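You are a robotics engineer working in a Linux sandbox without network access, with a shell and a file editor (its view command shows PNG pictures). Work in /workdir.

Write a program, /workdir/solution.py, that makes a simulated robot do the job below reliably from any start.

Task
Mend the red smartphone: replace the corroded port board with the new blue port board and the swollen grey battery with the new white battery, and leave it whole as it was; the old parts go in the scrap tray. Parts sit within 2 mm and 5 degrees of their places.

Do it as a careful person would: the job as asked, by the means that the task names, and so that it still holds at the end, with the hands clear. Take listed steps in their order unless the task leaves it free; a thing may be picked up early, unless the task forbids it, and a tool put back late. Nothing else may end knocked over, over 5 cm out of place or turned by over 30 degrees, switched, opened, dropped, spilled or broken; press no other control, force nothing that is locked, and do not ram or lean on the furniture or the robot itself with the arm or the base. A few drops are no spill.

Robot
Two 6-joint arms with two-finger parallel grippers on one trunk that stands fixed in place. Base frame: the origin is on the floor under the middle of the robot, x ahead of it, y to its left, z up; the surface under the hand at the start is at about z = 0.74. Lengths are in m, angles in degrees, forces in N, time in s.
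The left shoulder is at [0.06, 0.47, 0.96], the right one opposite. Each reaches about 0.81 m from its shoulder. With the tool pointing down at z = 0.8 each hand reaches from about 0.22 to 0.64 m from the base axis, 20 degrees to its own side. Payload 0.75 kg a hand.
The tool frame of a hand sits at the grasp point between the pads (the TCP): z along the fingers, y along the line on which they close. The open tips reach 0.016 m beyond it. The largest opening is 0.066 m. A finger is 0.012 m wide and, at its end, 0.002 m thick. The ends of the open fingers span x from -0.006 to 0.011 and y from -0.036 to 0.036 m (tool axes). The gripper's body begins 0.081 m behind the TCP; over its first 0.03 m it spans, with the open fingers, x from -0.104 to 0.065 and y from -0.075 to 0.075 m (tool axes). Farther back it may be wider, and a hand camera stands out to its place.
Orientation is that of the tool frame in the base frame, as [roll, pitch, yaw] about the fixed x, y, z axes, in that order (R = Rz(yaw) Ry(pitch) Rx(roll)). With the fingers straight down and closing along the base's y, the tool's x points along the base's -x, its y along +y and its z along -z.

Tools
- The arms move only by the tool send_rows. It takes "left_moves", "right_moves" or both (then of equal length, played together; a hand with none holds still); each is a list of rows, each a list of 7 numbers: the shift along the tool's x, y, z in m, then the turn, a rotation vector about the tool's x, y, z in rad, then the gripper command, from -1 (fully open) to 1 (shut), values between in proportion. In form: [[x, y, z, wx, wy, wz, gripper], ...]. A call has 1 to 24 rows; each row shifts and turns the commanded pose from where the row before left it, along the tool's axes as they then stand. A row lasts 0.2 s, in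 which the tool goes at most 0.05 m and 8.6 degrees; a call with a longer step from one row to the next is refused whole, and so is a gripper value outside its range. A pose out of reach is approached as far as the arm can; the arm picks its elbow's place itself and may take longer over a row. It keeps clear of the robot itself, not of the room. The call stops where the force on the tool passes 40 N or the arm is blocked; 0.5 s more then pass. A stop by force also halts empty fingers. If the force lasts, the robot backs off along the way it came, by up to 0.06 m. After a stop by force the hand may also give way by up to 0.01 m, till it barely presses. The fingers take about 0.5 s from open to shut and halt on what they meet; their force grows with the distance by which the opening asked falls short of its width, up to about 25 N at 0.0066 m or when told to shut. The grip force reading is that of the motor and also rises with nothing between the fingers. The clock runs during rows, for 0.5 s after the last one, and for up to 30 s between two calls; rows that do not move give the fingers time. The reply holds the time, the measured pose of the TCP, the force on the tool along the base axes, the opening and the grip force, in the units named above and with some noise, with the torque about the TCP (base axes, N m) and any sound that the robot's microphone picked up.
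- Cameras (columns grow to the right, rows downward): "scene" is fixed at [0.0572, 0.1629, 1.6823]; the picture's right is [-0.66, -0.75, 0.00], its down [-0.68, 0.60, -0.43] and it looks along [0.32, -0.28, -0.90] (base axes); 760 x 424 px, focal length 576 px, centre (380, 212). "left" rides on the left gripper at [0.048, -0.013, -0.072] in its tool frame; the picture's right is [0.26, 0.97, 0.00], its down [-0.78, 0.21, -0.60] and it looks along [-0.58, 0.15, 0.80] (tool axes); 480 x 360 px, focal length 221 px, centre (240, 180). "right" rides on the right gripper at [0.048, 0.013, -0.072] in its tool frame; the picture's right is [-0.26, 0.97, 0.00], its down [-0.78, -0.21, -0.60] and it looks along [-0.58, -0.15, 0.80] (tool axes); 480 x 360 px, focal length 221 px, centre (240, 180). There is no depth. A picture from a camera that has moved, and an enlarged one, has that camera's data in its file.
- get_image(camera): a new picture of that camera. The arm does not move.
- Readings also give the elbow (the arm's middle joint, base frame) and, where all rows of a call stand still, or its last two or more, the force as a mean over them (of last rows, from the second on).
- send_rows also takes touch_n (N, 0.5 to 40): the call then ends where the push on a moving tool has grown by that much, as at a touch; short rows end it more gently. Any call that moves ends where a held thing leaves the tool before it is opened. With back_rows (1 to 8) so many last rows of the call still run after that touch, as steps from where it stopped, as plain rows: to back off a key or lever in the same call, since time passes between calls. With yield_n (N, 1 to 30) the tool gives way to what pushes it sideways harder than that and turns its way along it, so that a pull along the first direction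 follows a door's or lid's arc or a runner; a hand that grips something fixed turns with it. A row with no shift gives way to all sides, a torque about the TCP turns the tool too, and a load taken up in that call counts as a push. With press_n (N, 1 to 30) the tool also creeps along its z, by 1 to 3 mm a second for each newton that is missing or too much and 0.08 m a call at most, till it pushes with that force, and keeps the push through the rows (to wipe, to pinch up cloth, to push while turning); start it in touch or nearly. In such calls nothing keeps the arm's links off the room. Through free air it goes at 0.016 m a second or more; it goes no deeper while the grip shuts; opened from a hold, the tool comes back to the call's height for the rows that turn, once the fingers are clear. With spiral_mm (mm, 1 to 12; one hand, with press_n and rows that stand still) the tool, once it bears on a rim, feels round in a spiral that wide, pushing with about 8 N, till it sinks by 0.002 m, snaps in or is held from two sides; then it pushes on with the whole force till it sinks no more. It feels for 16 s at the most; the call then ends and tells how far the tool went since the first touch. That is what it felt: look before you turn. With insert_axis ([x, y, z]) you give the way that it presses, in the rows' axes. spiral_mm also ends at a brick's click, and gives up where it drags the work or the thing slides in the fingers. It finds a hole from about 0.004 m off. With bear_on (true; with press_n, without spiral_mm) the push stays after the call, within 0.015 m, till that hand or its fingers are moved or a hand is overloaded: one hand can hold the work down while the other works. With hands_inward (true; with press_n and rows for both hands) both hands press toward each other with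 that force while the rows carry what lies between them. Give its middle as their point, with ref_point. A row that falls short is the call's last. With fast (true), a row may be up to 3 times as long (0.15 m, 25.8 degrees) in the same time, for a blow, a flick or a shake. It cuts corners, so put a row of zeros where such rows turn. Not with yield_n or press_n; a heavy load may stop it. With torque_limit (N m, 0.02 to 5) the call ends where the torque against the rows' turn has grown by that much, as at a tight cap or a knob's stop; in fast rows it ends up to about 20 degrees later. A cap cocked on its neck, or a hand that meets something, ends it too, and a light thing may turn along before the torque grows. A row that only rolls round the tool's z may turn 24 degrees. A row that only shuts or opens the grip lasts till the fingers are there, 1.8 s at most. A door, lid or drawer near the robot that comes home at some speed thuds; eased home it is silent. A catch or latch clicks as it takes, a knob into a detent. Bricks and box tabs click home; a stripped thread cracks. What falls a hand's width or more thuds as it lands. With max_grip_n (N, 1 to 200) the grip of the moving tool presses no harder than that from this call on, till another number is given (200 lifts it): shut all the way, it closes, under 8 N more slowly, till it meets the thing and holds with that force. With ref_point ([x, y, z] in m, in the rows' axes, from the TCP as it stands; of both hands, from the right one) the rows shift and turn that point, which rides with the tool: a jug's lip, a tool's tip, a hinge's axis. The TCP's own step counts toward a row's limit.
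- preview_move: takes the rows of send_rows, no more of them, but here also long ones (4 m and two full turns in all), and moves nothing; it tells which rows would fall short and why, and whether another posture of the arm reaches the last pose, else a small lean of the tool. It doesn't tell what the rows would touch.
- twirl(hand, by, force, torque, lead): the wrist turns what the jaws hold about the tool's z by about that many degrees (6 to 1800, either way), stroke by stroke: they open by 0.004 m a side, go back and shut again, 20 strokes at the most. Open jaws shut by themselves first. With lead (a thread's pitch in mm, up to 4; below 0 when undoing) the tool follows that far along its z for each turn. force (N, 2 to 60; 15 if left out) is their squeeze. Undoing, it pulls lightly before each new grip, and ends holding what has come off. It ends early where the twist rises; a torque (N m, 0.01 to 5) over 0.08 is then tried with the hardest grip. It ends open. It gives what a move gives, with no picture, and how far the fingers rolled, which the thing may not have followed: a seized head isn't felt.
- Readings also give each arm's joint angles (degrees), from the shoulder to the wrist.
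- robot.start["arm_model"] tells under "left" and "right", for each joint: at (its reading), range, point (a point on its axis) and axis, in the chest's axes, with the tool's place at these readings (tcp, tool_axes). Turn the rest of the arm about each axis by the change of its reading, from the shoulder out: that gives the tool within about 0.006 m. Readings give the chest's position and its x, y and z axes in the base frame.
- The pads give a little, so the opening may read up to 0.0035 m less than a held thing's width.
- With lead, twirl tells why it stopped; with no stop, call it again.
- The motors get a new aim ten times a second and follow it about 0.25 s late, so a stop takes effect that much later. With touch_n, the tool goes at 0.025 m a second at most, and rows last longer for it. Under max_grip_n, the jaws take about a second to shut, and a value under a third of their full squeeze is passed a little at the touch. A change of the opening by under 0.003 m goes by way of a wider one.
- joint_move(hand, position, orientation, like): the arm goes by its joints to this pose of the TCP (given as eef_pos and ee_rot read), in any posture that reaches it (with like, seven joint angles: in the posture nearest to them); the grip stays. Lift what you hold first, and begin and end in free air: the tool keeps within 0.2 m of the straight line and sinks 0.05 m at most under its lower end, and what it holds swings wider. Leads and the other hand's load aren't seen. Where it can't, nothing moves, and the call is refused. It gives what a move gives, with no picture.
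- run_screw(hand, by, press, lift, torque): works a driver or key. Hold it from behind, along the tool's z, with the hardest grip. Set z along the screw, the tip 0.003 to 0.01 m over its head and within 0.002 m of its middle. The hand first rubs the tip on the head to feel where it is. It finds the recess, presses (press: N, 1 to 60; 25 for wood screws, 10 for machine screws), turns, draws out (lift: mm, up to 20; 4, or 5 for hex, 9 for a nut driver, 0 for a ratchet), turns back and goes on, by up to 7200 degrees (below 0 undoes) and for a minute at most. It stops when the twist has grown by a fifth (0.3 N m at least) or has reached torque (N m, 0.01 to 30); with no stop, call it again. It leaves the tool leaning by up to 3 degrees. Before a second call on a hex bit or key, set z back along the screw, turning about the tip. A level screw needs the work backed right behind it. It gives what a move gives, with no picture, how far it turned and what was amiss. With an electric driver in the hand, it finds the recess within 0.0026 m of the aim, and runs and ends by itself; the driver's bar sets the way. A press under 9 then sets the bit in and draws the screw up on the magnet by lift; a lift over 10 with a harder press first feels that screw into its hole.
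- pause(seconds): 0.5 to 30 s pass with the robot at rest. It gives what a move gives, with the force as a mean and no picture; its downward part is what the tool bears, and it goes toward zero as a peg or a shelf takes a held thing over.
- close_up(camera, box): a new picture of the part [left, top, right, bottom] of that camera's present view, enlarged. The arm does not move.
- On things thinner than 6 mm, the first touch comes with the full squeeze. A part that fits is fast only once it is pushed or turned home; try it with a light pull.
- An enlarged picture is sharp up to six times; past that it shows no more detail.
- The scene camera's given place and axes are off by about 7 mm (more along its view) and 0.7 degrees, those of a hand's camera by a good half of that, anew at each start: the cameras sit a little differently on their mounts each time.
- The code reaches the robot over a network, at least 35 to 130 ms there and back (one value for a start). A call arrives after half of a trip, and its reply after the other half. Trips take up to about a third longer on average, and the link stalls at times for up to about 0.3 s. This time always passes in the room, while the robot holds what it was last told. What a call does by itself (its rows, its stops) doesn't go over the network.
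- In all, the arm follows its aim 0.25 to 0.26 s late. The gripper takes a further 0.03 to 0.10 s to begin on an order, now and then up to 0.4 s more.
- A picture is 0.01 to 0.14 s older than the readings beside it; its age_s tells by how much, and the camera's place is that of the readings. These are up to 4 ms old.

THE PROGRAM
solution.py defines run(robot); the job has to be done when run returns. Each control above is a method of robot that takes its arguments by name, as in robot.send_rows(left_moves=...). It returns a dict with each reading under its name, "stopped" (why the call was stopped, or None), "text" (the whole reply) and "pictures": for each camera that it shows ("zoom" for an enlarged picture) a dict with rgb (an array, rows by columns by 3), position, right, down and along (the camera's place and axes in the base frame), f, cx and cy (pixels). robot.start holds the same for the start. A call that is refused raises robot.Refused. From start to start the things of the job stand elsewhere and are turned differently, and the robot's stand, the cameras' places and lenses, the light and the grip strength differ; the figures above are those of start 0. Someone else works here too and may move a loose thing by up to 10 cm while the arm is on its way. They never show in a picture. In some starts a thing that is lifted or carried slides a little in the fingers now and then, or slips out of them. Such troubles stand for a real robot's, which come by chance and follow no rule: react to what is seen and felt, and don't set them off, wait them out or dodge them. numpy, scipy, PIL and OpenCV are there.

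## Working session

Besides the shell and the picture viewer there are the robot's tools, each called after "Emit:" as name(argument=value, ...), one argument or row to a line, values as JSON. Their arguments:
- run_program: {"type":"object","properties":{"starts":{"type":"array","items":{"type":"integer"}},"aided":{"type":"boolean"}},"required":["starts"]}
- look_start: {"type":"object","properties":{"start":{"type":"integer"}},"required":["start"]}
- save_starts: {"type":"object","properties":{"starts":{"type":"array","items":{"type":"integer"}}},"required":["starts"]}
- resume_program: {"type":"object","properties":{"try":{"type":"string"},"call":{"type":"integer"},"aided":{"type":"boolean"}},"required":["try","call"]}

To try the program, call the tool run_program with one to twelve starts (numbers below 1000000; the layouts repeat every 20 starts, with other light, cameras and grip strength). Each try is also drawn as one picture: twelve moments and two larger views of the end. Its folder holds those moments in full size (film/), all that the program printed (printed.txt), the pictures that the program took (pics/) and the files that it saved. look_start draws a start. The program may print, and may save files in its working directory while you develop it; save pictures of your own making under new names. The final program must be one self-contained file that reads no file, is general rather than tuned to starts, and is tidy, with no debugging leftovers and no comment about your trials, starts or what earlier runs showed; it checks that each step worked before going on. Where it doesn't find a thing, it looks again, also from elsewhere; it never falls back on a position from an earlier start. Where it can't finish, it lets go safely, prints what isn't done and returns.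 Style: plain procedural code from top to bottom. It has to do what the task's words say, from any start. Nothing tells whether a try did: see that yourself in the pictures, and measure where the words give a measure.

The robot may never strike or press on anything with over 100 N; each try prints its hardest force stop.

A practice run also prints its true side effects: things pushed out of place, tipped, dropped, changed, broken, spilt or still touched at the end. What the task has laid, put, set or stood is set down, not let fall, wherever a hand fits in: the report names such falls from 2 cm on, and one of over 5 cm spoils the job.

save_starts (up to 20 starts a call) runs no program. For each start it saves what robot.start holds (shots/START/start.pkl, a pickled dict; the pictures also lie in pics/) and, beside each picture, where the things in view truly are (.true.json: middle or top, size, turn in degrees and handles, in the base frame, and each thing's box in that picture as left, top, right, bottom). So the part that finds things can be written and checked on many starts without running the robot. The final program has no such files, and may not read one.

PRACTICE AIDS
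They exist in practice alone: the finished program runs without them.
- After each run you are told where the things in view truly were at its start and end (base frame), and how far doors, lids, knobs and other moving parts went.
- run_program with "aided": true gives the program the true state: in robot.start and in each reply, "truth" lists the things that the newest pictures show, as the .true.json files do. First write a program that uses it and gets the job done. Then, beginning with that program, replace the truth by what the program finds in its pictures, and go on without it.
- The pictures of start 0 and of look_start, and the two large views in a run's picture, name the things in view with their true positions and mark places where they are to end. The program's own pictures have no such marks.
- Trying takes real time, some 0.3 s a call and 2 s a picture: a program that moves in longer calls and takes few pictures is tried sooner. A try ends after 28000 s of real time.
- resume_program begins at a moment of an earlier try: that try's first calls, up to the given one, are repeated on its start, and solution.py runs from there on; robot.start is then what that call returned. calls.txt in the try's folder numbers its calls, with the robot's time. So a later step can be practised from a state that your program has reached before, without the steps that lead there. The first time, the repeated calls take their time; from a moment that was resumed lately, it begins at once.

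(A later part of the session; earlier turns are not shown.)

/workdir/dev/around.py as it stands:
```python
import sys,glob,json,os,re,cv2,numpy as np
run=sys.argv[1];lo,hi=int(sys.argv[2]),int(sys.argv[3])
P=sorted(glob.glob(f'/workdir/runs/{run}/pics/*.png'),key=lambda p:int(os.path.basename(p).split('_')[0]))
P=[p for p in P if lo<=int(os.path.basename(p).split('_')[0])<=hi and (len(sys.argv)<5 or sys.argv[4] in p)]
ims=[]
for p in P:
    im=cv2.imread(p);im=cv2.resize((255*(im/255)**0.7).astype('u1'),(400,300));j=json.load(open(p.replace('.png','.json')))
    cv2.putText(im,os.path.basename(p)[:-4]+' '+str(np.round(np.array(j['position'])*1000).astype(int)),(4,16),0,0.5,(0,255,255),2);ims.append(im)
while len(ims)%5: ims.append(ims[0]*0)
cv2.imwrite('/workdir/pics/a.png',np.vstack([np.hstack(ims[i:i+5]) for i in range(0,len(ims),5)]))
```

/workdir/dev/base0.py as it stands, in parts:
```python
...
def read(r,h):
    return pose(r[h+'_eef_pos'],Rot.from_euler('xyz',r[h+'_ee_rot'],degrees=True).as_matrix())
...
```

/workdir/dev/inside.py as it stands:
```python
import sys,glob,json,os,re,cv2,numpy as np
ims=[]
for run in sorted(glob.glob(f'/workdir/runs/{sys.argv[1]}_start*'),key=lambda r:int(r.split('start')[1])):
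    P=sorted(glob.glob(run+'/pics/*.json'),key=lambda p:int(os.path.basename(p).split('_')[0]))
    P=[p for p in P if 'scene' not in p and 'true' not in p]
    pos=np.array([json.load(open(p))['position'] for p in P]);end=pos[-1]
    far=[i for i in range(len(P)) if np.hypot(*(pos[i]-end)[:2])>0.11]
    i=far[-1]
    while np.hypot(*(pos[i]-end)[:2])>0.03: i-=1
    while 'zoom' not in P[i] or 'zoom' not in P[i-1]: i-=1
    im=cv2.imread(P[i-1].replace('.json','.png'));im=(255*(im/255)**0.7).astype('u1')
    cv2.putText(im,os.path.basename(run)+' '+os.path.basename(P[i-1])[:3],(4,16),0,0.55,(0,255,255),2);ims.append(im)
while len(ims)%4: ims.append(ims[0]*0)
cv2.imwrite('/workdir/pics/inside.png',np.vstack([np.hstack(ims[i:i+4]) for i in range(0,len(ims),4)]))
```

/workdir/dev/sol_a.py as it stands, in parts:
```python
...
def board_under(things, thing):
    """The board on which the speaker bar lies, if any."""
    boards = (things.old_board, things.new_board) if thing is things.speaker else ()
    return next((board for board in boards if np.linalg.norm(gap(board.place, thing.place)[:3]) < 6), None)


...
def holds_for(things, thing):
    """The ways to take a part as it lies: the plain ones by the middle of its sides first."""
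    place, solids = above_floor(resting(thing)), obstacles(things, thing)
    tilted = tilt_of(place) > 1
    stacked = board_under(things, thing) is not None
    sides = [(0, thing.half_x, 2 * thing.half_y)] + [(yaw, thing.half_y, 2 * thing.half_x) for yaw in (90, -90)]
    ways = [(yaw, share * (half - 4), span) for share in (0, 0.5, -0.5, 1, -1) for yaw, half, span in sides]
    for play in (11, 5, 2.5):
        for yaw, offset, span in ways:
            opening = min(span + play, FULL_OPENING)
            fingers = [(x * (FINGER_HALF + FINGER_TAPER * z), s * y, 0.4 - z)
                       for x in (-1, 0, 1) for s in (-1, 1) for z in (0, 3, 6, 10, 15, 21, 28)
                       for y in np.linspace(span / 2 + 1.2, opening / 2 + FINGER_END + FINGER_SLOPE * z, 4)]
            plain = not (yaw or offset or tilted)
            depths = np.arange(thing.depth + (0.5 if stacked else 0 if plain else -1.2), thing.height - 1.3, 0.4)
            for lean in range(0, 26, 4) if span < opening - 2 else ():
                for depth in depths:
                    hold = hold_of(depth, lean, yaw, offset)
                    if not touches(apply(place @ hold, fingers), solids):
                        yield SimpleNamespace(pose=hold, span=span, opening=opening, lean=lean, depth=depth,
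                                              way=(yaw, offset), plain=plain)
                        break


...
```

View /workdir/pics/a.png

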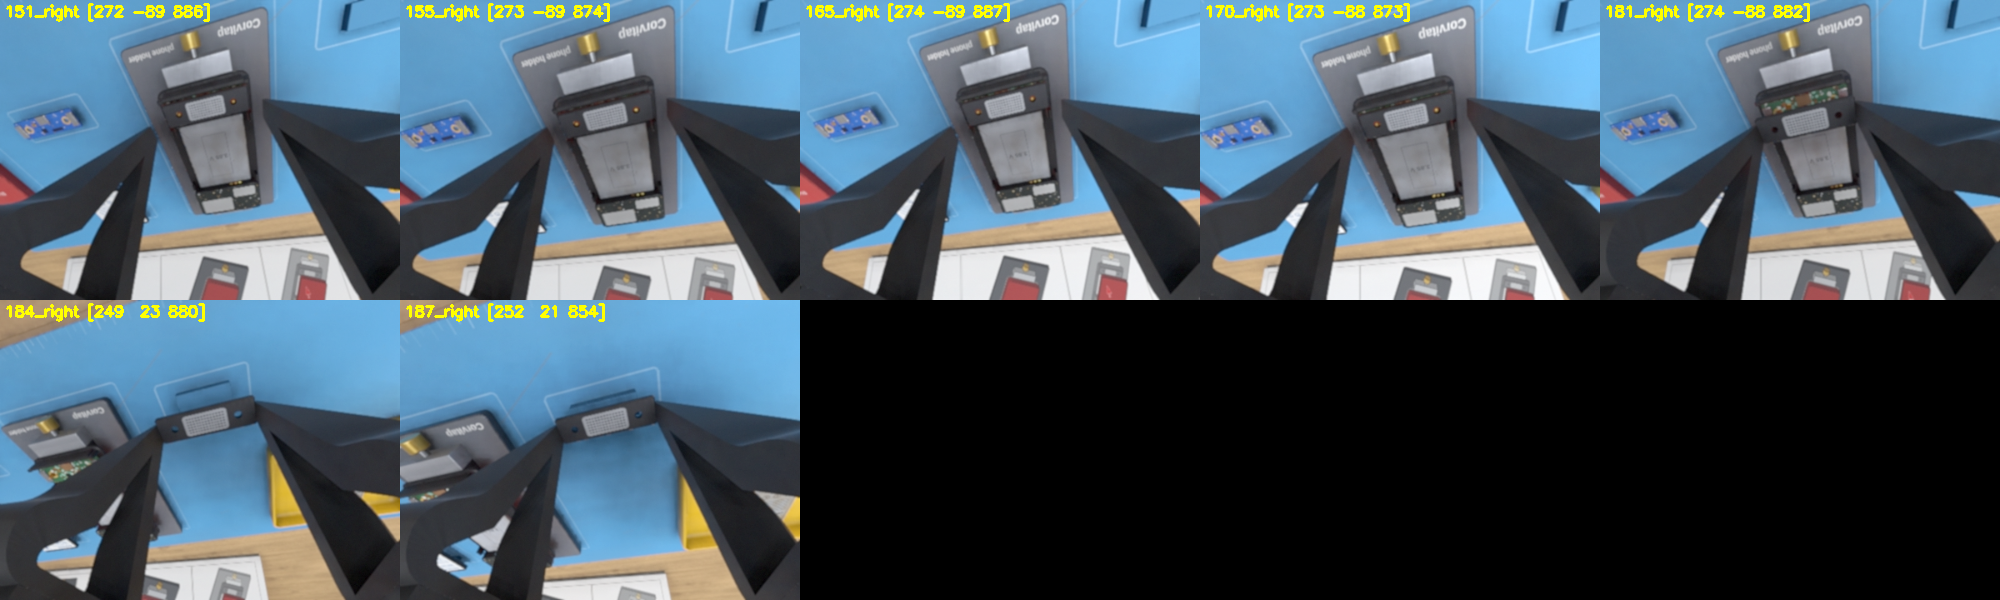

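```bash
cd /workdir; python3 - <<'E'
p='src/f_moves.py';s=open(p).read()
s=s.replace("    stacked = board_under(things, thing) is not None\n","    stacked = board_under(things, thing) and not thing.latched\n")
s=s.replace('''    """The ways to take a part as it lies: the plain ones by the middle of its sides first."""
''','''    """The ways to take a part as it lies: the plain ones by the middle of its sides first.

    A part that lies loose on a board is taken higher up, so that the board stays behind."""
''')
open(p,'w').write(s)
E
python3 dev/build.py; cp solution.py dev/sol_b.py; diff dev/sol_a.py dev/sol_b.py
```

```text
1525 lines
1175c1175,1177
<     """The ways to take a part as it lies: the plain ones by the middle of its sides first."""
---
>     """The ways to take a part as it lies: the plain ones by the middle of its sides first.
> 
>     A part that lies loose on a board is taken higher up, so that the board stays behind."""
1178c1180
<     stacked = board_under(things, thing) is not None
---
>     stacked = board_under(things, thing) and not thing.latched
```

Emit:
run_program(
  starts=[402,425,448,471,493,514,536,558,567,589,601,626],
)

```text
start 402: the program ran to its end; ended at 363 s after 376 calls; force stops 0; side effects: none; picture: runs/034_start402/film.png
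truly, at the start (base frame, m): new blue port board middle [0.308, -0.125, 0.756], turned -90.0 degrees; new white battery middle [0.418, -0.125, 0.757], turned -90.0 degrees; red back cover middle [0.363, 0.0, 0.776], turned -90.0 degrees; scrap tray top [0.398, 0.215, 0.752], turned -90.0 degrees; clamped phone middle [0.363, 0.0, 0.764], turned -90.0 degrees; blue work board middle [0.363, 0.0, 0.747], turned -90.0 degrees; scrap tray middle [0.398, 0.215, 0.757], turned -90.0 degrees; repair leaflet middle [0.632, -0.021, 0.873], turned -85.0 degrees
truly, at the end (base frame, m): new blue port board middle [0.316, 0.001, 0.774], turned -90.0 degrees; black speaker bar middle [0.316, 0.0, 0.778], turned -90.0 degrees; red back cover middle [0.363, 0.0, 0.776], turned -90.0 degrees; corroded port board middle [0.367, 0.214, 0.753], turned -90.0 degrees; swollen grey battery middle [0.413, 0.214, 0.754], turned -90.0 degrees; scrap tray top [0.399, 0.214, 0.752], turned -90.0 degrees; scrap tray middle [0.399, 0.214, 0.757], turned -90.0 degrees; clamped phone middle [0.363, 0.0, 0.764], turned -90.0 degrees; blue work board middle [0.363, 0.0, 0.747], turned -90.0 degrees
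the phone is mended and the old parts are in the scrap tray

start 425: the program ran to its end; ended at 364 s after 410 calls; force stops 0; side effects: none; picture: runs/034_start425/film.png
truly, at the start (base frame, m): new blue port board middle [0.308, -0.175, 0.756], turned -90.0 degrees; new white battery middle [0.418, -0.175, 0.757], turned -90.0 degrees; red back cover middle [0.363, -0.05, 0.776], turned -90.0 degrees; scrap tray top [0.398, 0.165, 0.752], turned -90.0 degrees; scrap tray middle [0.398, 0.165, 0.757], turned -90.0 degrees; clamped phone middle [0.363, -0.05, 0.764], turned -90.0 degrees; blue work board middle [0.363, -0.05, 0.747], turned -90.0 degrees; repair leaflet middle [0.654, -0.151, 0.873], turned -86.0 degrees
truly, at the end (base frame, m): red back cover middle [0.363, -0.05, 0.776], turned -90.0 degrees; corroded port board middle [0.366, 0.168, 0.753], turned -90.0 degrees; swollen grey battery middle [0.412, 0.165, 0.754], turned -90.0 degrees; scrap tray top [0.398, 0.166, 0.752], turned -90.0 degrees; scrap tray middle [0.398, 0.166, 0.757], turned -90.0 degrees; clamped phone middle [0.363, -0.05, 0.764], turned -90.0 degrees; blue work board middle [0.363, -0.05, 0.747], turned -90.0 degrees
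the phone is mended and the old parts are in the scrap tray

start 448: the program ran to its end; ended at 411 s after 407 calls; force stops 0; side effects: none; picture: runs/034_start448/film.png
truly, at the start (base frame, m): new blue port board middle [0.308, -0.125, 0.756], turned -90.0 degrees; new white battery middle [0.418, -0.125, 0.757], turned -90.0 degrees; red back cover middle [0.363, 0.0, 0.776], turned -90.0 degrees; scrap tray top [0.398, 0.215, 0.752], turned -90.0 degrees; clamped phone middle [0.363, 0.0, 0.764], turned -90.0 degrees; blue work board middle [0.363, 0.0, 0.747], turned -90.0 degrees; scrap tray middle [0.398, 0.215, 0.757], turned -90.0 degrees
truly, at the end (base frame, m): new blue port board middle [0.316, 0.001, 0.774], turned -90.0 degrees; black speaker bar middle [0.316, 0.001, 0.778], turned -90.0 degrees; red back cover middle [0.363, 0.0, 0.776], turned -90.0 degrees; corroded port board middle [0.368, 0.214, 0.753], turned -90.0 degrees; swollen grey battery middle [0.413, 0.215, 0.754], turned -90.0 degrees; scrap tray top [0.398, 0.216, 0.752], turned -90.0 degrees; scrap tray middle [0.398, 0.216, 0.757], turned -90.0 degrees; clamped phone middle [0.363, 0.0, 0.764], turned -90.0 degrees; blue work board middle [0.363, 0.0, 0.747], turned -90.0 degrees
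the phone is mended and the old parts are in the scrap tray

start 471: the program ran to its end; ended at 372 s after 388 calls; force stops 0; side effects: none; picture: runs/034_start471/film.png
truly, at the start (base frame, m): new blue port board middle [0.308, -0.125, 0.756], turned -90.0 degrees; new white battery middle [0.418, -0.125, 0.757], turned -90.0 degrees; red back cover middle [0.363, 0.0, 0.776], turned -90.0 degrees; scrap tray top [0.398, 0.215, 0.752], turned -90.0 degrees; clamped phone middle [0.363, 0.0, 0.764], turned -90.0 degrees; scrap tray middle [0.398, 0.215, 0.757], turned -90.0 degrees; blue work board middle [0.363, 0.0, 0.747], turned -90.0 degrees; repair leaflet middle [0.663, -0.009, 0.873], turned -92.0 degrees
truly, at the end (base frame, m): new blue port board middle [0.316, 0.0, 0.774], turned -90.0 degrees; black speaker bar middle [0.316, 0.0, 0.778], turned -90.0 degrees; red back cover middle [0.363, 0.0, 0.776], turned -90.0 degrees; corroded port board middle [0.367, 0.216, 0.753], turned -90.0 degrees; swollen grey battery middle [0.411, 0.217, 0.754], turned -90.0 degrees; scrap tray top [0.398, 0.217, 0.752], turned -90.0 degrees; scrap tray middle [0.398, 0.217, 0.757], turned -90.0 degrees; clamped phone middle [0.363, 0.0, 0.764], turned -90.0 degrees; blue work board middle [0.363, 0.0, 0.747], turned -90.0 degrees
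the phone is mended and the old parts are in the scrap tray

start 493: the program ran to its end; ended at 348 s after 366 calls; force stops 0; side effects: none; picture: runs/034_start493/film.png
truly, at the start (base frame, m): new blue port board middle [0.308, -0.125, 0.756], turned -90.0 degrees; new white battery middle [0.418, -0.125, 0.757], turned -90.0 degrees; red back cover middle [0.363, 0.0, 0.776], turned -90.0 degrees; scrap tray top [0.398, 0.215, 0.752], turned -90.0 degrees; scrap tray middle [0.398, 0.215, 0.757], turned -90.0 degrees; clamped phone middle [0.363, 0.0, 0.764], turned -90.0 degrees; blue work board middle [0.363, 0.0, 0.747], turned -90.0 degrees; repair leaflet middle [0.646, -0.046, 0.873], turned -91.0 degrees
truly, at the end (base frame, m): new blue port board middle [0.316, 0.001, 0.774], turned -90.0 degrees; black speaker bar middle [0.315, 0.0, 0.778], turned -90.0 degrees; red back cover middle [0.363, 0.0, 0.776], turned -90.0 degrees; corroded port board middle [0.368, 0.217, 0.753], turned -90.0 degrees; swollen grey battery middle [0.412, 0.215, 0.754], turned -90.0 degrees; scrap tray top [0.398, 0.215, 0.752], turned -90.0 degrees; scrap tray middle [0.398, 0.215, 0.757], turned -90.0 degrees; clamped phone middle [0.363, 0.0, 0.764], turned -90.0 degrees; blue work board middle [0.363, 0.0, 0.747], turned -90.0 degrees
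the phone is mended and the old parts are in the scrap tray

start 514: the program ran to its end; ended at 337 s after 377 calls; force stops 0; side effects: none; picture: runs/034_start514/film.png
truly, at the start (base frame, m): new blue port board middle [0.308, -0.125, 0.756], turned -90.0 degrees; new white battery middle [0.418, -0.125, 0.757], turned -90.0 degrees; red back cover middle [0.363, 0.0, 0.776], turned -90.0 degrees; scrap tray top [0.398, 0.215, 0.752], turned -90.0 degrees; clamped phone middle [0.363, 0.0, 0.764], turned -90.0 degrees; blue work board middle [0.363, 0.0, 0.747], turned -90.0 degrees; repair leaflet middle [0.632, -0.023, 0.873], turned -87.0 degrees; scrap tray middle [0.398, 0.215, 0.757], turned -90.0 degrees
truly, at the end (base frame, m): new blue port board middle [0.316, 0.0, 0.774], turned -90.0 degrees; black speaker bar middle [0.316, 0.001, 0.778], turned -90.0 degrees; red back cover middle [0.363, 0.001, 0.776], turned -90.0 degrees; corroded port board middle [0.367, 0.216, 0.753], turned -90.0 degrees; swollen grey battery middle [0.412, 0.215, 0.754], turned -90.0 degrees; scrap tray top [0.398, 0.216, 0.752], turned -90.0 degrees; scrap tray middle [0.398, 0.216, 0.757], turned -90.0 degrees; clamped phone middle [0.363, 0.001, 0.764], turned -90.0 degrees; blue work board middle [0.363, 0.0, 0.747], turned -90.0 degrees
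the phone is mended and the old parts are in the scrap tray

start 536: the program ran to its end; ended at 387 s after 393 calls; force stops 0; side effects: none; picture: runs/034_start536/film.png
truly, at the start (base frame, m): new blue port board middle [0.308, -0.175, 0.756], turned -90.0 degrees; new white battery middle [0.418, -0.175, 0.757], turned -90.0 degrees; red back cover middle [0.363, -0.05, 0.776], turned -90.0 degrees; scrap tray top [0.398, 0.165, 0.752], turned -90.0 degrees; scrap tray middle [0.398, 0.165, 0.757], turned -90.0 degrees; clamped phone middle [0.363, -0.05, 0.764], turned -90.0 degrees; blue work board middle [0.363, -0.05, 0.747], turned -90.0 degrees; repair leaflet middle [0.636, 0.032, 0.873], turned -97.0 degrees
truly, at the end (base frame, m): red back cover middle [0.363, -0.05, 0.776], turned -90.0 degrees; corroded port board middle [0.368, 0.166, 0.753], turned -90.0 degrees; swollen grey battery middle [0.413, 0.164, 0.754], turned -90.0 degrees; scrap tray top [0.398, 0.165, 0.752], turned -90.0 degrees; scrap tray middle [0.398, 0.165, 0.757], turned -90.0 degrees; clamped phone middle [0.363, -0.05, 0.764], turned -90.0 degrees; blue work board middle [0.363, -0.05, 0.747], turned -90.0 degrees
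the phone is mended and the old parts are in the scrap tray

start 558: the program ran to its end; ended at 392 s after 402 calls; force stops 0; side effects: none; picture: runs/034_start558/film.png
truly, at the start (base frame, m): new blue port board middle [0.308, -0.125, 0.756], turned -90.0 degrees; new white battery middle [0.418, -0.125, 0.757], turned -90.0 degrees; red back cover middle [0.363, 0.0, 0.776], turned -90.0 degrees; scrap tray top [0.398, 0.215, 0.752], turned -90.0 degrees; scrap tray middle [0.398, 0.215, 0.757], turned -90.0 degrees; clamped phone middle [0.363, 0.0, 0.764], turned -90.0 degrees; blue work board middle [0.363, 0.0, 0.747], turned -90.0 degrees; repair leaflet middle [0.657, 0.044, 0.873], turned -84.0 degrees
truly, at the end (base frame, m): new blue port board middle [0.316, 0.0, 0.774], turned -90.0 degrees; black speaker bar middle [0.316, 0.0, 0.778], turned -90.0 degrees; red back cover middle [0.363, 0.0, 0.776], turned -90.0 degrees; corroded port board middle [0.368, 0.216, 0.753], turned -90.0 degrees; swollen grey battery middle [0.412, 0.216, 0.754], turned -90.0 degrees; scrap tray top [0.398, 0.216, 0.752], turned -90.0 degrees; scrap tray middle [0.398, 0.216, 0.757], turned -90.0 degrees; clamped phone middle [0.363, 0.0, 0.764], turned -90.0 degrees; blue work board middle [0.363, 0.0, 0.747], turned -90.0 degrees
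the phone is mended and the old parts are in the scrap tray

start 567: the program ran to its end; ended at 374 s after 388 calls; force stops 0; side effects: none; picture: runs/034_start567/film.png
truly, at the start (base frame, m): new blue port board middle [0.408, -0.125, 0.756], turned -90.0 degrees; new white battery middle [0.518, -0.125, 0.757], turned -90.0 degrees; red back cover middle [0.463, 0.0, 0.776], turned -90.0 degrees; scrap tray top [0.498, 0.215, 0.752], turned -90.0 degrees; clamped phone middle [0.463, 0.0, 0.764], turned -90.0 degrees; blue work board middle [0.463, 0.0, 0.747], turned -90.0 degrees; scrap tray middle [0.498, 0.215, 0.757], turned -90.0 degrees
truly, at the end (base frame, m): new blue port board middle [0.415, 0.0, 0.774], turned -89.0 degrees; black speaker bar middle [0.416, 0.0, 0.778], turned -90.0 degrees; red back cover middle [0.463, 0.0, 0.776], turned -90.0 degrees; corroded port board middle [0.468, 0.216, 0.753], turned -89.0 degrees; swollen grey battery middle [0.512, 0.215, 0.754], turned -90.0 degrees; scrap tray top [0.498, 0.215, 0.752], turned -90.0 degrees; scrap tray middle [0.498, 0.215, 0.757], turned -90.0 degrees; clamped phone middle [0.463, 0.0, 0.764], turned -90.0 degrees; blue work board middle [0.463, 0.0, 0.747], turned -90.0 degrees
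the phone is mended and the old parts are in the scrap tray

start 589: the program ran to its end; ended at 430 s after 434 calls; force stops 0; side effects: none; picture: runs/034_start589/film.png
truly, at the start (base frame, m): new blue port board middle [0.358, -0.225, 0.756], turned -90.0 degrees; new white battery middle [0.468, -0.225, 0.757], turned -90.0 degrees; red back cover middle [0.413, -0.1, 0.776], turned -90.0 degrees; scrap tray top [0.448, 0.115, 0.752], turned -90.0 degrees; scrap tray middle [0.448, 0.115, 0.757], turned -90.0 degrees; clamped phone middle [0.413, -0.1, 0.764], turned -90.0 degrees; blue work board middle [0.413, -0.1, 0.747], turned -90.0 degrees; repair leaflet middle [0.674, -0.16, 0.873], turned -91.0 degrees
truly, at the end (base frame, m): red back cover middle [0.413, -0.1, 0.776], turned -90.0 degrees; corroded port board middle [0.419, 0.114, 0.753], turned -90.0 degrees; swollen grey battery middle [0.462, 0.113, 0.754], turned -90.0 degrees; scrap tray top [0.448, 0.115, 0.752], turned -90.0 degrees; clamped phone middle [0.413, -0.1, 0.764], turned -90.0 degrees; blue work board middle [0.413, -0.1, 0.747], turned -90.0 degrees; scrap tray middle [0.448, 0.115, 0.757], turned -90.0 degrees
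the phone is mended and the old parts are in the scrap tray

start 601: the program ran to its end; ended at 369 s after 392 calls; force stops 0; side effects: none; picture: runs/034_start601/film.png
truly, at the start (base frame, m): new blue port board middle [0.358, -0.125, 0.756], turned -90.0 degrees; new white battery middle [0.468, -0.125, 0.757], turned -90.0 degrees; red back cover middle [0.413, 0.0, 0.776], turned -90.0 degrees; scrap tray top [0.448, 0.215, 0.752], turned -90.0 degrees; scrap tray middle [0.448, 0.215, 0.757], turned -90.0 degrees; clamped phone middle [0.413, 0.0, 0.764], turned -90.0 degrees; blue work board middle [0.413, 0.0, 0.747], turned -90.0 degrees
truly, at the end (base frame, m): new blue port board middle [0.366, 0.0, 0.774], turned -90.0 degrees; black speaker bar middle [0.366, 0.0, 0.778], turned -90.0 degrees; red back cover middle [0.413, 0.0, 0.776], turned -90.0 degrees; corroded port board middle [0.419, 0.216, 0.753], turned -90.0 degrees; swollen grey battery middle [0.463, 0.216, 0.754], turned -90.0 degrees; scrap tray top [0.448, 0.216, 0.752], turned -90.0 degrees; scrap tray middle [0.448, 0.216, 0.757], turned -90.0 degrees; clamped phone middle [0.413, 0.0, 0.764], turned -90.0 degrees; blue work board middle [0.413, 0.0, 0.747], turned -90.0 degrees
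the phone is mended and the old parts are in the scrap tray

start 626: the program ran to its end; ended at 459 s after 460 calls; force stops 0; side effects: none; picture: runs/034_start626/film.png
truly, at the start (base frame, m): new blue port board middle [0.308, -0.225, 0.756], turned -90.0 degrees; new white battery middle [0.418, -0.225, 0.757], turned -90.0 degrees; red back cover middle [0.363, -0.1, 0.776], turned -90.0 degrees; scrap tray top [0.398, 0.115, 0.752], turned -90.0 degrees; clamped phone middle [0.363, -0.1, 0.764], turned -90.0 degrees; scrap tray middle [0.398, 0.115, 0.757], turned -90.0 degrees; blue work board middle [0.363, -0.1, 0.747], turned -90.0 degrees; repair leaflet middle [0.644, -0.183, 0.873], turned -94.0 degrees
truly, at the end (base frame, m): red back cover middle [0.363, -0.1, 0.776], turned -90.0 degrees; corroded port board middle [0.368, 0.117, 0.753], turned -91.0 degrees; swollen grey battery middle [0.413, 0.115, 0.754], turned -90.0 degrees; scrap tray top [0.399, 0.119, 0.752], turned -91.0 degrees; clamped phone middle [0.363, -0.1, 0.764], turned -90.0 degrees; scrap tray middle [0.399, 0.119, 0.757], turned -91.0 degrees; blue work board middle [0.363, -0.1, 0.747], turned -90.0 degrees; repair leaflet middle [0.644, -0.183, 0.873], turned -94.0 degrees
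trouble with the corroded port board: the fingers did not get down beside the corroded port board
the phone is mended and the old parts are in the scrap tray
```

```bash
cd /workdir; python3 dev/inside.py 034; python3 -c "
import cv2;i=cv2.imread('pics/inside.png');cv2.imwrite('pics/inside.png',cv2.resize(i,None,fx=0.7,fy=0.7,interpolation=cv2.INTER_AREA))"
```

```text
(no output)
```

View /workdir/pics/inside.png

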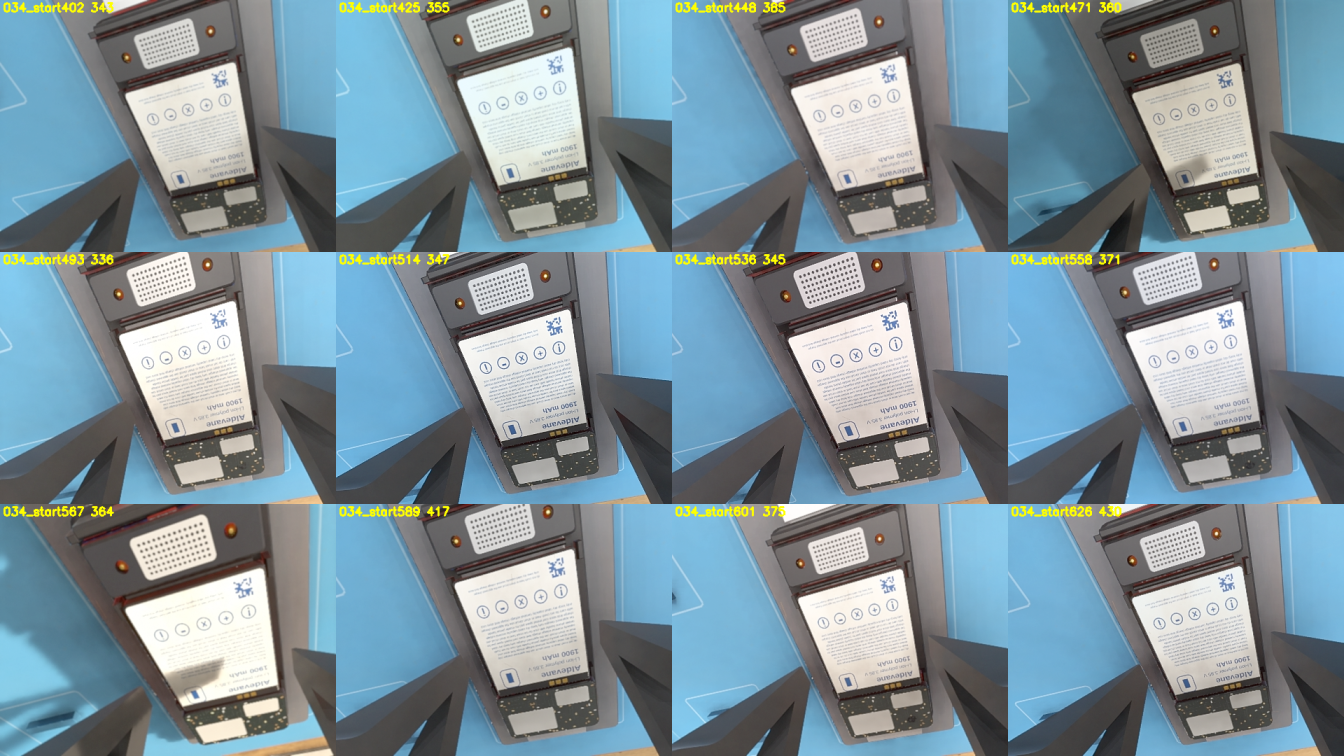

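Emit:
run_program(
  starts=[1003,2064,3119,4190,5232,6275,7317,8380,9407,10449,11486,12521],
)

```text
start 1003: the program ran to its end; ended at 330 s after 370 calls; force stops 0; side effects: none; picture: runs/035_start1003/film.png
truly, at the start (base frame, m): new blue port board middle [0.308, -0.125, 0.756], turned -90.0 degrees; new white battery middle [0.418, -0.125, 0.757], turned -90.0 degrees; red back cover middle [0.363, 0.0, 0.776], turned -90.0 degrees; scrap tray top [0.398, 0.215, 0.752], turned -90.0 degrees; clamped phone middle [0.363, 0.0, 0.764], turned -90.0 degrees; blue work board middle [0.363, 0.0, 0.747], turned -90.0 degrees; repair leaflet middle [0.657, -0.023, 0.873], turned -93.0 degrees; scrap tray middle [0.398, 0.215, 0.757], turned -90.0 degrees
truly, at the end (base frame, m): new blue port board middle [0.316, 0.0, 0.774], turned -90.0 degrees; black speaker bar middle [0.316, 0.0, 0.778], turned -90.0 degrees; red back cover middle [0.363, 0.0, 0.776], turned -90.0 degrees; corroded port board middle [0.367, 0.215, 0.753], turned -90.0 degrees; swollen grey battery middle [0.413, 0.215, 0.754], turned -90.0 degrees; scrap tray top [0.398, 0.216, 0.752], turned -90.0 degrees; scrap tray middle [0.398, 0.216, 0.757], turned -90.0 degrees; clamped phone middle [0.363, 0.0, 0.764], turned -90.0 degrees; blue work board middle [0.363, 0.0, 0.747], turned -90.0 degrees
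the phone is mended and the old parts are in the scrap tray

start 2064: the program ran to its end; ended at 369 s after 426 calls; force stops 0; side effects: none; picture: runs/035_start2064/film.png
truly, at the start (base frame, m): new blue port board middle [0.308, -0.175, 0.756], turned -90.0 degrees; new white battery middle [0.418, -0.175, 0.757], turned -90.0 degrees; red back cover middle [0.363, -0.05, 0.776], turned -90.0 degrees; scrap tray top [0.398, 0.165, 0.752], turned -90.0 degrees; clamped phone middle [0.363, -0.05, 0.764], turned -90.0 degrees; scrap tray middle [0.398, 0.165, 0.757], turned -90.0 degrees; blue work board middle [0.363, -0.05, 0.747], turned -90.0 degrees; repair leaflet middle [0.661, -0.038, 0.873], turned -90.0 degrees
truly, at the end (base frame, m): red back cover middle [0.363, -0.05, 0.776], turned -90.0 degrees; corroded port board middle [0.369, 0.164, 0.753], turned -90.0 degrees; swollen grey battery middle [0.414, 0.165, 0.754], turned -90.0 degrees; scrap tray top [0.399, 0.165, 0.752], turned -90.0 degrees; scrap tray middle [0.399, 0.165, 0.757], turned -90.0 degrees; clamped phone middle [0.363, -0.05, 0.764], turned -90.0 degrees; blue work board middle [0.363, -0.05, 0.747], turned -90.0 degrees
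the phone is mended and the old parts are in the scrap tray

start 3119: the program ran to its end; ended at 338 s after 376 calls; force stops 0; side effects: none; picture: runs/035_start3119/film.png
truly, at the start (base frame, m): new blue port board middle [0.408, -0.125, 0.756], turned -90.0 degrees; new white battery middle [0.518, -0.125, 0.757], turned -90.0 degrees; red back cover middle [0.463, 0.0, 0.776], turned -90.0 degrees; scrap tray top [0.498, 0.215, 0.752], turned -90.0 degrees; clamped phone middle [0.463, 0.0, 0.764], turned -90.0 degrees; blue work board middle [0.463, 0.0, 0.747], turned -90.0 degrees; scrap tray middle [0.498, 0.215, 0.757], turned -90.0 degrees
truly, at the end (base frame, m): new blue port board middle [0.416, 0.0, 0.774], turned -90.0 degrees; black speaker bar middle [0.415, 0.0, 0.778], turned -90.0 degrees; red back cover middle [0.463, 0.0, 0.776], turned -90.0 degrees; corroded port board middle [0.467, 0.216, 0.753], turned -90.0 degrees; swollen grey battery middle [0.512, 0.215, 0.754], turned -90.0 degrees; scrap tray top [0.498, 0.215, 0.752], turned -90.0 degrees; scrap tray middle [0.498, 0.215, 0.757], turned -90.0 degrees; clamped phone middle [0.463, 0.0, 0.764], turned -90.0 degrees; blue work board middle [0.463, 0.0, 0.747], turned -90.0 degrees
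the phone is mended and the old parts are in the scrap tray

start 4190: the program ran to its end; ended at 406 s after 444 calls; force stops 0; side effects: none; picture: runs/035_start4190/film.png
truly, at the start (base frame, m): new blue port board middle [0.308, -0.225, 0.756], turned -90.0 degrees; new white battery middle [0.418, -0.225, 0.757], turned -90.0 degrees; red back cover middle [0.363, -0.1, 0.776], turned -90.0 degrees; scrap tray top [0.398, 0.115, 0.752], turned -90.0 degrees; scrap tray middle [0.398, 0.115, 0.757], turned -90.0 degrees; clamped phone middle [0.363, -0.1, 0.764], turned -90.0 degrees; blue work board middle [0.363, -0.1, 0.747], turned -90.0 degrees; repair leaflet middle [0.656, -0.081, 0.873], turned -79.0 degrees
truly, at the end (base frame, m): red back cover middle [0.363, -0.1, 0.776], turned -90.0 degrees; corroded port board middle [0.368, 0.116, 0.753], turned -90.0 degrees; swollen grey battery middle [0.413, 0.115, 0.754], turned -90.0 degrees; scrap tray top [0.398, 0.116, 0.752], turned -90.0 degrees; clamped phone middle [0.363, -0.1, 0.764], turned -90.0 degrees; scrap tray middle [0.398, 0.116, 0.757], turned -90.0 degrees; blue work board middle [0.363, -0.1, 0.747], turned -90.0 degrees
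the phone is mended and the old parts are in the scrap tray

start 5232: the program ran to its end; ended at 377 s after 424 calls; force stops 0; side effects: none; picture: runs/035_start5232/film.png
truly, at the start (base frame, m): new blue port board middle [0.358, -0.175, 0.756], turned -90.0 degrees; new white battery middle [0.468, -0.175, 0.757], turned -90.0 degrees; red back cover middle [0.413, -0.05, 0.776], turned -90.0 degrees; scrap tray top [0.448, 0.165, 0.752], turned -90.0 degrees; clamped phone middle [0.413, -0.05, 0.764], turned -90.0 degrees; blue work board middle [0.413, -0.05, 0.747], turned -90.0 degrees; scrap tray middle [0.448, 0.165, 0.757], turned -90.0 degrees; repair leaflet middle [0.667, -0.014, 0.873], turned -90.0 degrees
truly, at the end (base frame, m): red back cover middle [0.413, -0.049, 0.776], turned -90.0 degrees; corroded port board middle [0.417, 0.167, 0.753], turned -90.0 degrees; swollen grey battery middle [0.463, 0.166, 0.754], turned -90.0 degrees; scrap tray top [0.448, 0.166, 0.752], turned -90.0 degrees; scrap tray middle [0.448, 0.166, 0.757], turned -90.0 degrees; clamped phone middle [0.413, -0.049, 0.764], turned -90.0 degrees; blue work board middle [0.413, -0.05, 0.747], turned -90.0 degrees
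the phone is mended and the old parts are in the scrap tray

start 6275: the program ran to its end; ended at 464 s after 457 calls; force stops 0; side effects: none; picture: runs/035_start6275/film.png
truly, at the start (base frame, m): new blue port board middle [0.308, -0.125, 0.756], turned -90.0 degrees; new white battery middle [0.418, -0.125, 0.757], turned -90.0 degrees; red back cover middle [0.363, 0.0, 0.776], turned -90.0 degrees; scrap tray top [0.398, 0.215, 0.752], turned -90.0 degrees; scrap tray middle [0.398, 0.215, 0.757], turned -90.0 degrees; clamped phone middle [0.363, 0.0, 0.764], turned -90.0 degrees; blue work board middle [0.363, 0.0, 0.747], turned -90.0 degrees; repair leaflet middle [0.652, -0.004, 0.873], turned -98.0 degrees
truly, at the end (base frame, m): new blue port board middle [0.316, 0.001, 0.774], turned -90.0 degrees; black speaker bar middle [0.316, 0.0, 0.778], turned -90.0 degrees; red back cover middle [0.363, 0.0, 0.776], turned -90.0 degrees; corroded port board middle [0.369, 0.217, 0.753], turned -90.0 degrees; swollen grey battery middle [0.412, 0.216, 0.754], turned -91.0 degrees; scrap tray top [0.398, 0.217, 0.752], turned -91.0 degrees; scrap tray middle [0.398, 0.217, 0.757], turned -91.0 degrees; clamped phone middle [0.363, 0.0, 0.764], turned -90.0 degrees; blue work board middle [0.363, 0.0, 0.747], turned -90.0 degrees
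trouble with the swollen battery: stopped in row 9 (left hand): the held thing left the tool; the commanded pose is now the measured one
the swollen battery is not where it was; searching
the phone is mended and the old parts are in the scrap tray

start 7317: the program ran to its end; ended at 376 s after 393 calls; force stops 0; side effects: none; picture: runs/035_start7317/film.png
truly, at the start (base frame, m): new blue port board middle [0.308, -0.175, 0.756], turned -90.0 degrees; new white battery middle [0.418, -0.175, 0.757], turned -90.0 degrees; red back cover middle [0.363, -0.05, 0.776], turned -90.0 degrees; scrap tray top [0.398, 0.165, 0.752], turned -90.0 degrees; scrap tray middle [0.398, 0.165, 0.757], turned -90.0 degrees; clamped phone middle [0.363, -0.05, 0.764], turned -90.0 degrees; blue work board middle [0.363, -0.05, 0.747], turned -90.0 degrees; repair leaflet middle [0.667, -0.007, 0.873], turned -75.0 degrees
truly, at the end (base frame, m): red back cover middle [0.363, -0.05, 0.776], turned -90.0 degrees; corroded port board middle [0.368, 0.165, 0.753], turned -90.0 degrees; swollen grey battery middle [0.413, 0.164, 0.754], turned -90.0 degrees; scrap tray top [0.398, 0.165, 0.752], turned -90.0 degrees; scrap tray middle [0.398, 0.165, 0.757], turned -90.0 degrees; clamped phone middle [0.363, -0.05, 0.764], turned -90.0 degrees; blue work board middle [0.363, -0.05, 0.747], turned -90.0 degrees
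the phone is mended and the old parts are in the scrap tray

start 8380: the program ran to its end; ended at 366 s after 375 calls; force stops 0; side effects: none; picture: runs/035_start8380/film.png
truly, at the start (base frame, m): new blue port board middle [0.308, -0.125, 0.756], turned -90.0 degrees; new white battery middle [0.418, -0.125, 0.757], turned -90.0 degrees; red back cover middle [0.363, 0.0, 0.776], turned -90.0 degrees; scrap tray top [0.398, 0.215, 0.752], turned -90.0 degrees; scrap tray middle [0.398, 0.215, 0.757], turned -90.0 degrees; clamped phone middle [0.363, 0.0, 0.764], turned -90.0 degrees; blue work board middle [0.363, 0.0, 0.747], turned -90.0 degrees; repair leaflet middle [0.653, -0.074, 0.873], turned -87.0 degrees
truly, at the end (base frame, m): new blue port board middle [0.316, 0.0, 0.774], turned -90.0 degrees; black speaker bar middle [0.316, 0.0, 0.778], turned -90.0 degrees; red back cover middle [0.363, 0.0, 0.776], turned -90.0 degrees; corroded port board middle [0.367, 0.217, 0.753], turned -90.0 degrees; swollen grey battery middle [0.414, 0.215, 0.754], turned -90.0 degrees; scrap tray top [0.398, 0.216, 0.752], turned -90.0 degrees; scrap tray middle [0.398, 0.216, 0.757], turned -90.0 degrees; clamped phone middle [0.363, 0.0, 0.764], turned -90.0 degrees; blue work board middle [0.363, 0.0, 0.747], turned -90.0 degrees
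the phone is mended and the old parts are in the scrap tray

start 9407: the program ran to its end; ended at 410 s after 409 calls; force stops 0; side effects: none; picture: runs/035_start9407/film.png
truly, at the start (base frame, m): new blue port board middle [0.408, -0.125, 0.756], turned -90.0 degrees; new white battery middle [0.518, -0.125, 0.757], turned -90.0 degrees; red back cover middle [0.463, 0.0, 0.776], turned -90.0 degrees; scrap tray top [0.498, 0.215, 0.752], turned -90.0 degrees; scrap tray middle [0.498, 0.215, 0.757], turned -90.0 degrees; clamped phone middle [0.463, 0.0, 0.764], turned -90.0 degrees; blue work board middle [0.463, 0.0, 0.747], turned -90.0 degrees; repair leaflet middle [0.721, 0.113, 0.873], turned -91.0 degrees
truly, at the end (base frame, m): new blue port board middle [0.416, 0.0, 0.774], turned -90.0 degrees; black speaker bar middle [0.416, 0.0, 0.778], turned -90.0 degrees; red back cover middle [0.463, 0.0, 0.776], turned -90.0 degrees; corroded port board middle [0.469, 0.215, 0.753], turned -90.0 degrees; swollen grey battery middle [0.513, 0.214, 0.754], turned -90.0 degrees; scrap tray top [0.498, 0.215, 0.752], turned -90.0 degrees; scrap tray middle [0.498, 0.215, 0.757], turned -90.0 degrees; clamped phone middle [0.463, 0.0, 0.764], turned -90.0 degrees; blue work board middle [0.463, 0.0, 0.747], turned -90.0 degrees
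the phone is mended and the old parts are in the scrap tray

start 10449: the program ran to its end; ended at 427 s after 457 calls; force stops 0; side effects: none; picture: runs/035_start10449/film.png
truly, at the start (base frame, m): new blue port board middle [0.358, -0.225, 0.756], turned -90.0 degrees; new white battery middle [0.468, -0.225, 0.757], turned -90.0 degrees; red back cover middle [0.413, -0.1, 0.776], turned -90.0 degrees; scrap tray top [0.448, 0.115, 0.752], turned -90.0 degrees; scrap tray middle [0.448, 0.115, 0.757], turned -90.0 degrees; clamped phone middle [0.413, -0.1, 0.764], turned -90.0 degrees; blue work board middle [0.413, -0.1, 0.747], turned -90.0 degrees; repair leaflet middle [0.674, -0.16, 0.873], turned -91.0 degrees
truly, at the end (base frame, m): red back cover middle [0.413, -0.1, 0.776], turned -90.0 degrees; corroded port board middle [0.419, 0.115, 0.753], turned -90.0 degrees; swollen grey battery middle [0.463, 0.112, 0.754], turned -90.0 degrees; scrap tray top [0.448, 0.115, 0.752], turned -90.0 degrees; clamped phone middle [0.413, -0.1, 0.764], turned -90.0 degrees; blue work board middle [0.413, -0.1, 0.747], turned -90.0 degrees; scrap tray middle [0.448, 0.115, 0.757], turned -90.0 degrees
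the back cover is not where it was; searching
the phone is mended and the old parts are in the scrap tray

start 11486: the program ran to its end; ended at 417 s after 442 calls; force stops 0; side effects: none; picture: runs/035_start11486/film.png
truly, at the start (base frame, m): new blue port board middle [0.308, -0.225, 0.756], turned -90.0 degrees; new white battery middle [0.418, -0.225, 0.757], turned -90.0 degrees; red back cover middle [0.363, -0.1, 0.776], turned -90.0 degrees; scrap tray top [0.398, 0.115, 0.752], turned -90.0 degrees; scrap tray middle [0.398, 0.115, 0.757], turned -90.0 degrees; clamped phone middle [0.363, -0.1, 0.764], turned -90.0 degrees; blue work board middle [0.363, -0.1, 0.747], turned -90.0 degrees; repair leaflet middle [0.644, -0.183, 0.873], turned -94.0 degrees
truly, at the end (base frame, m): red back cover middle [0.363, -0.1, 0.776], turned -90.0 degrees; corroded port board middle [0.367, 0.117, 0.753], turned -90.0 degrees; swollen grey battery middle [0.413, 0.116, 0.754], turned -91.0 degrees; scrap tray top [0.398, 0.118, 0.752], turned -90.0 degrees; clamped phone middle [0.363, -0.1, 0.764], turned -90.0 degrees; scrap tray middle [0.398, 0.118, 0.757], turned -90.0 degrees; blue work board middle [0.363, -0.1, 0.747], turned -90.0 degrees; repair leaflet middle [0.644, -0.183, 0.873], turned -94.0 degrees
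the phone is mended and the old parts are in the scrap tray

start 12521: the program ran to its end; ended at 380 s after 383 calls; force stops 0; side effects: none; picture: runs/035_start12521/film.png
truly, at the start (base frame, m): new blue port board middle [0.358, -0.125, 0.756], turned -90.0 degrees; new white battery middle [0.468, -0.125, 0.757], turned -90.0 degrees; red back cover middle [0.413, 0.0, 0.776], turned -90.0 degrees; scrap tray top [0.448, 0.215, 0.752], turned -90.0 degrees; scrap tray middle [0.448, 0.215, 0.757], turned -90.0 degrees; clamped phone middle [0.413, 0.0, 0.764], turned -90.0 degrees; blue work board middle [0.413, 0.0, 0.747], turned -90.0 degrees
truly, at the end (base frame, m): new blue port board middle [0.366, 0.001, 0.774], turned -90.0 degrees; new white battery middle [0.408, 0.0, 0.775], turned -90.0 degrees; black speaker bar middle [0.365, 0.0, 0.778], turned -90.0 degrees; red back cover middle [0.413, 0.0, 0.776], turned -90.0 degrees; corroded port board middle [0.417, 0.216, 0.753], turned -90.0 degrees; swollen grey battery middle [0.461, 0.216, 0.754], turned -90.0 degrees; scrap tray top [0.448, 0.215, 0.752], turned -90.0 degrees; scrap tray middle [0.448, 0.215, 0.757], turned -90.0 degrees; clamped phone middle [0.413, 0.0, 0.764], turned -90.0 degrees; blue work board middle [0.413, 0.0, 0.747], turned -90.0 degrees
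the phone is mended and the old parts are in the scrap tray
```

```bash
cd /workdir; python3 dev/inside.py 035; python3 -c "
import cv2;i=cv2.imread('pics/inside.png');cv2.imwrite('pics/inside.png',cv2.resize(i,None,fx=0.7,fy=0.7,interpolation=cv2.INTER_AREA))"; python3 dev/around.py 035_start6275 85 150 left; cmp solution.py runs/035_start12521/solution.py && echo same; grep -n -i "trial\|earlier\|debug\|start [0-9]\|TODO\|pickle\|open(" solution.py; grep -c "" solution.py; grep -n "#" solution.py | cut -c1-130
```

```text
same
817:        trials = poses[:, None] + steps[..., :6]
818:        poses = trials[np.arange(len(poses)), match(trials.reshape(-1, 6)).reshape(len(poses), -1).argmax(1)]
1524
17:# Gripper. The tip frame has the tool's axes and lies midway between the fingers' ends.
22:# How far (degrees) each joint's aim must lie beyond the joint to hold it up and to drag it.
32:# Calibrated on the way: joint offsets, the mat's pose and the camera's seat on the hand.
54:# ---------------------------------------------------------------- rigid motions
120:# ---------------------------------------------------------------- arms
343:# ---------------------------------------------------------------- pictures and edges
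547:# ---------------------------------------------------------------- where the hand is
641:# ---------------------------------------------------------------- the things of the job
899:# ---------------------------------------------------------------- getting about
985:# ---------------------------------------------------------------- finding things
1135:# ---------------------------------------------------------------- room for parts and fingers
1207:# ---------------------------------------------------------------- picking and placing
1366:# ---------------------------------------------------------------- the job
```

View /workdir/pics/inside.png

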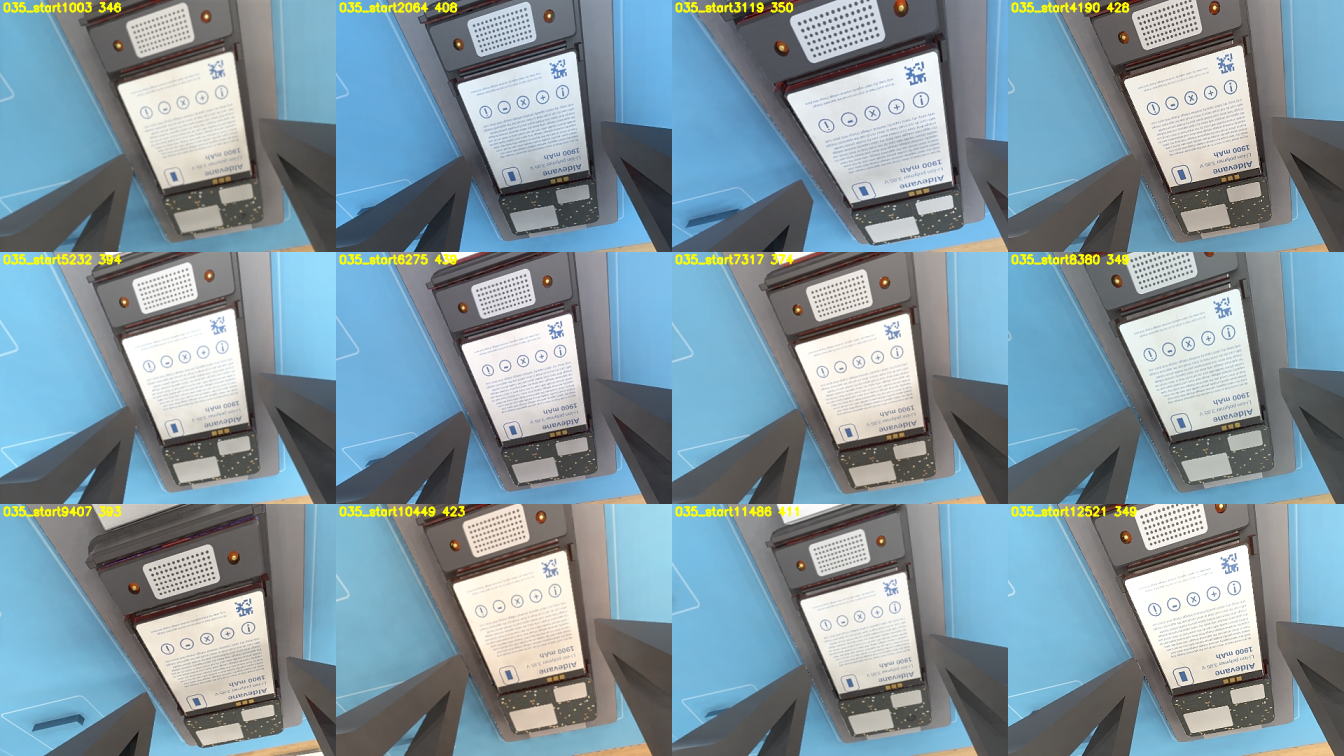

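View /workdir/pics/a.png

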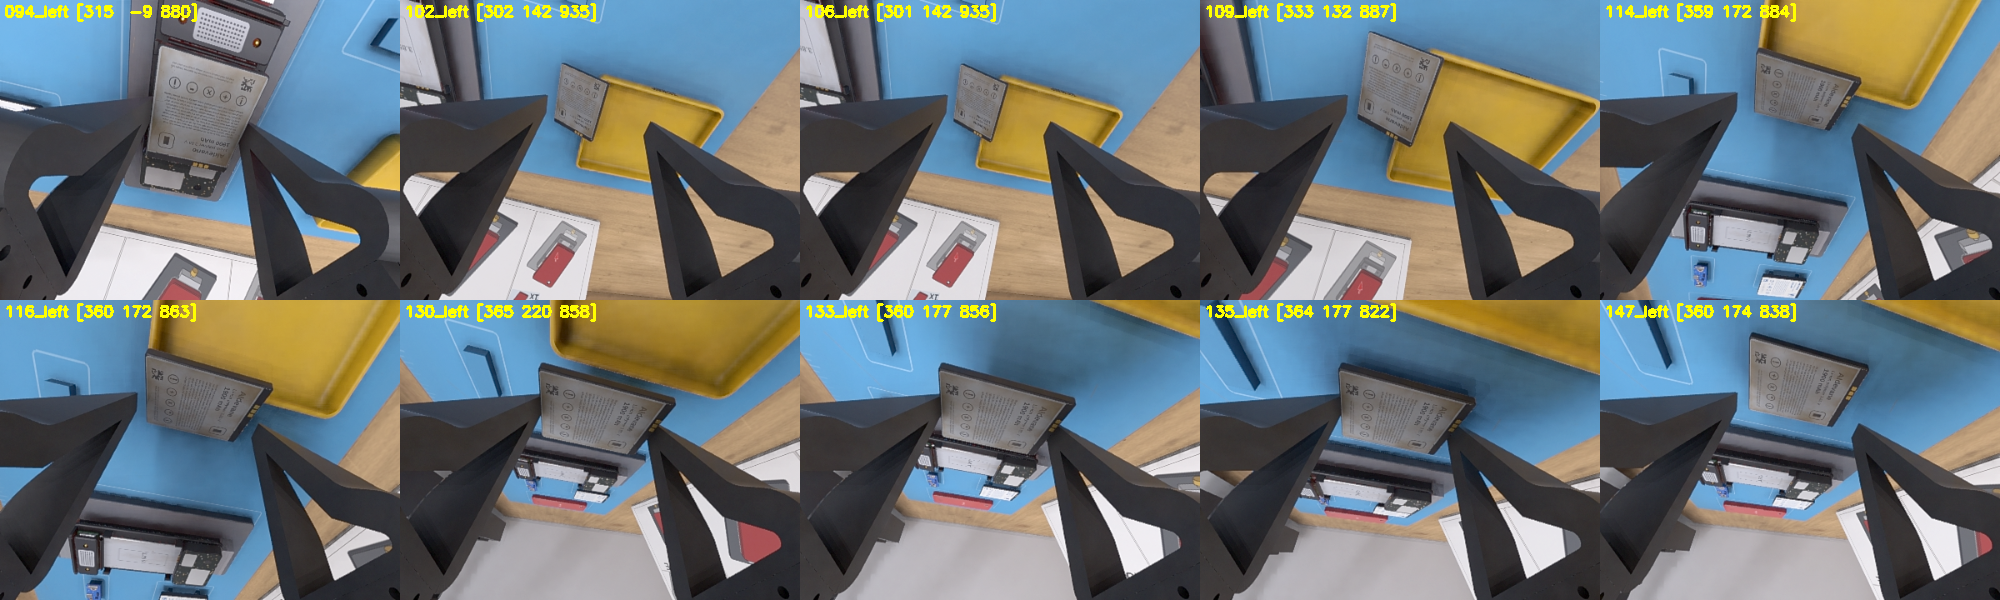

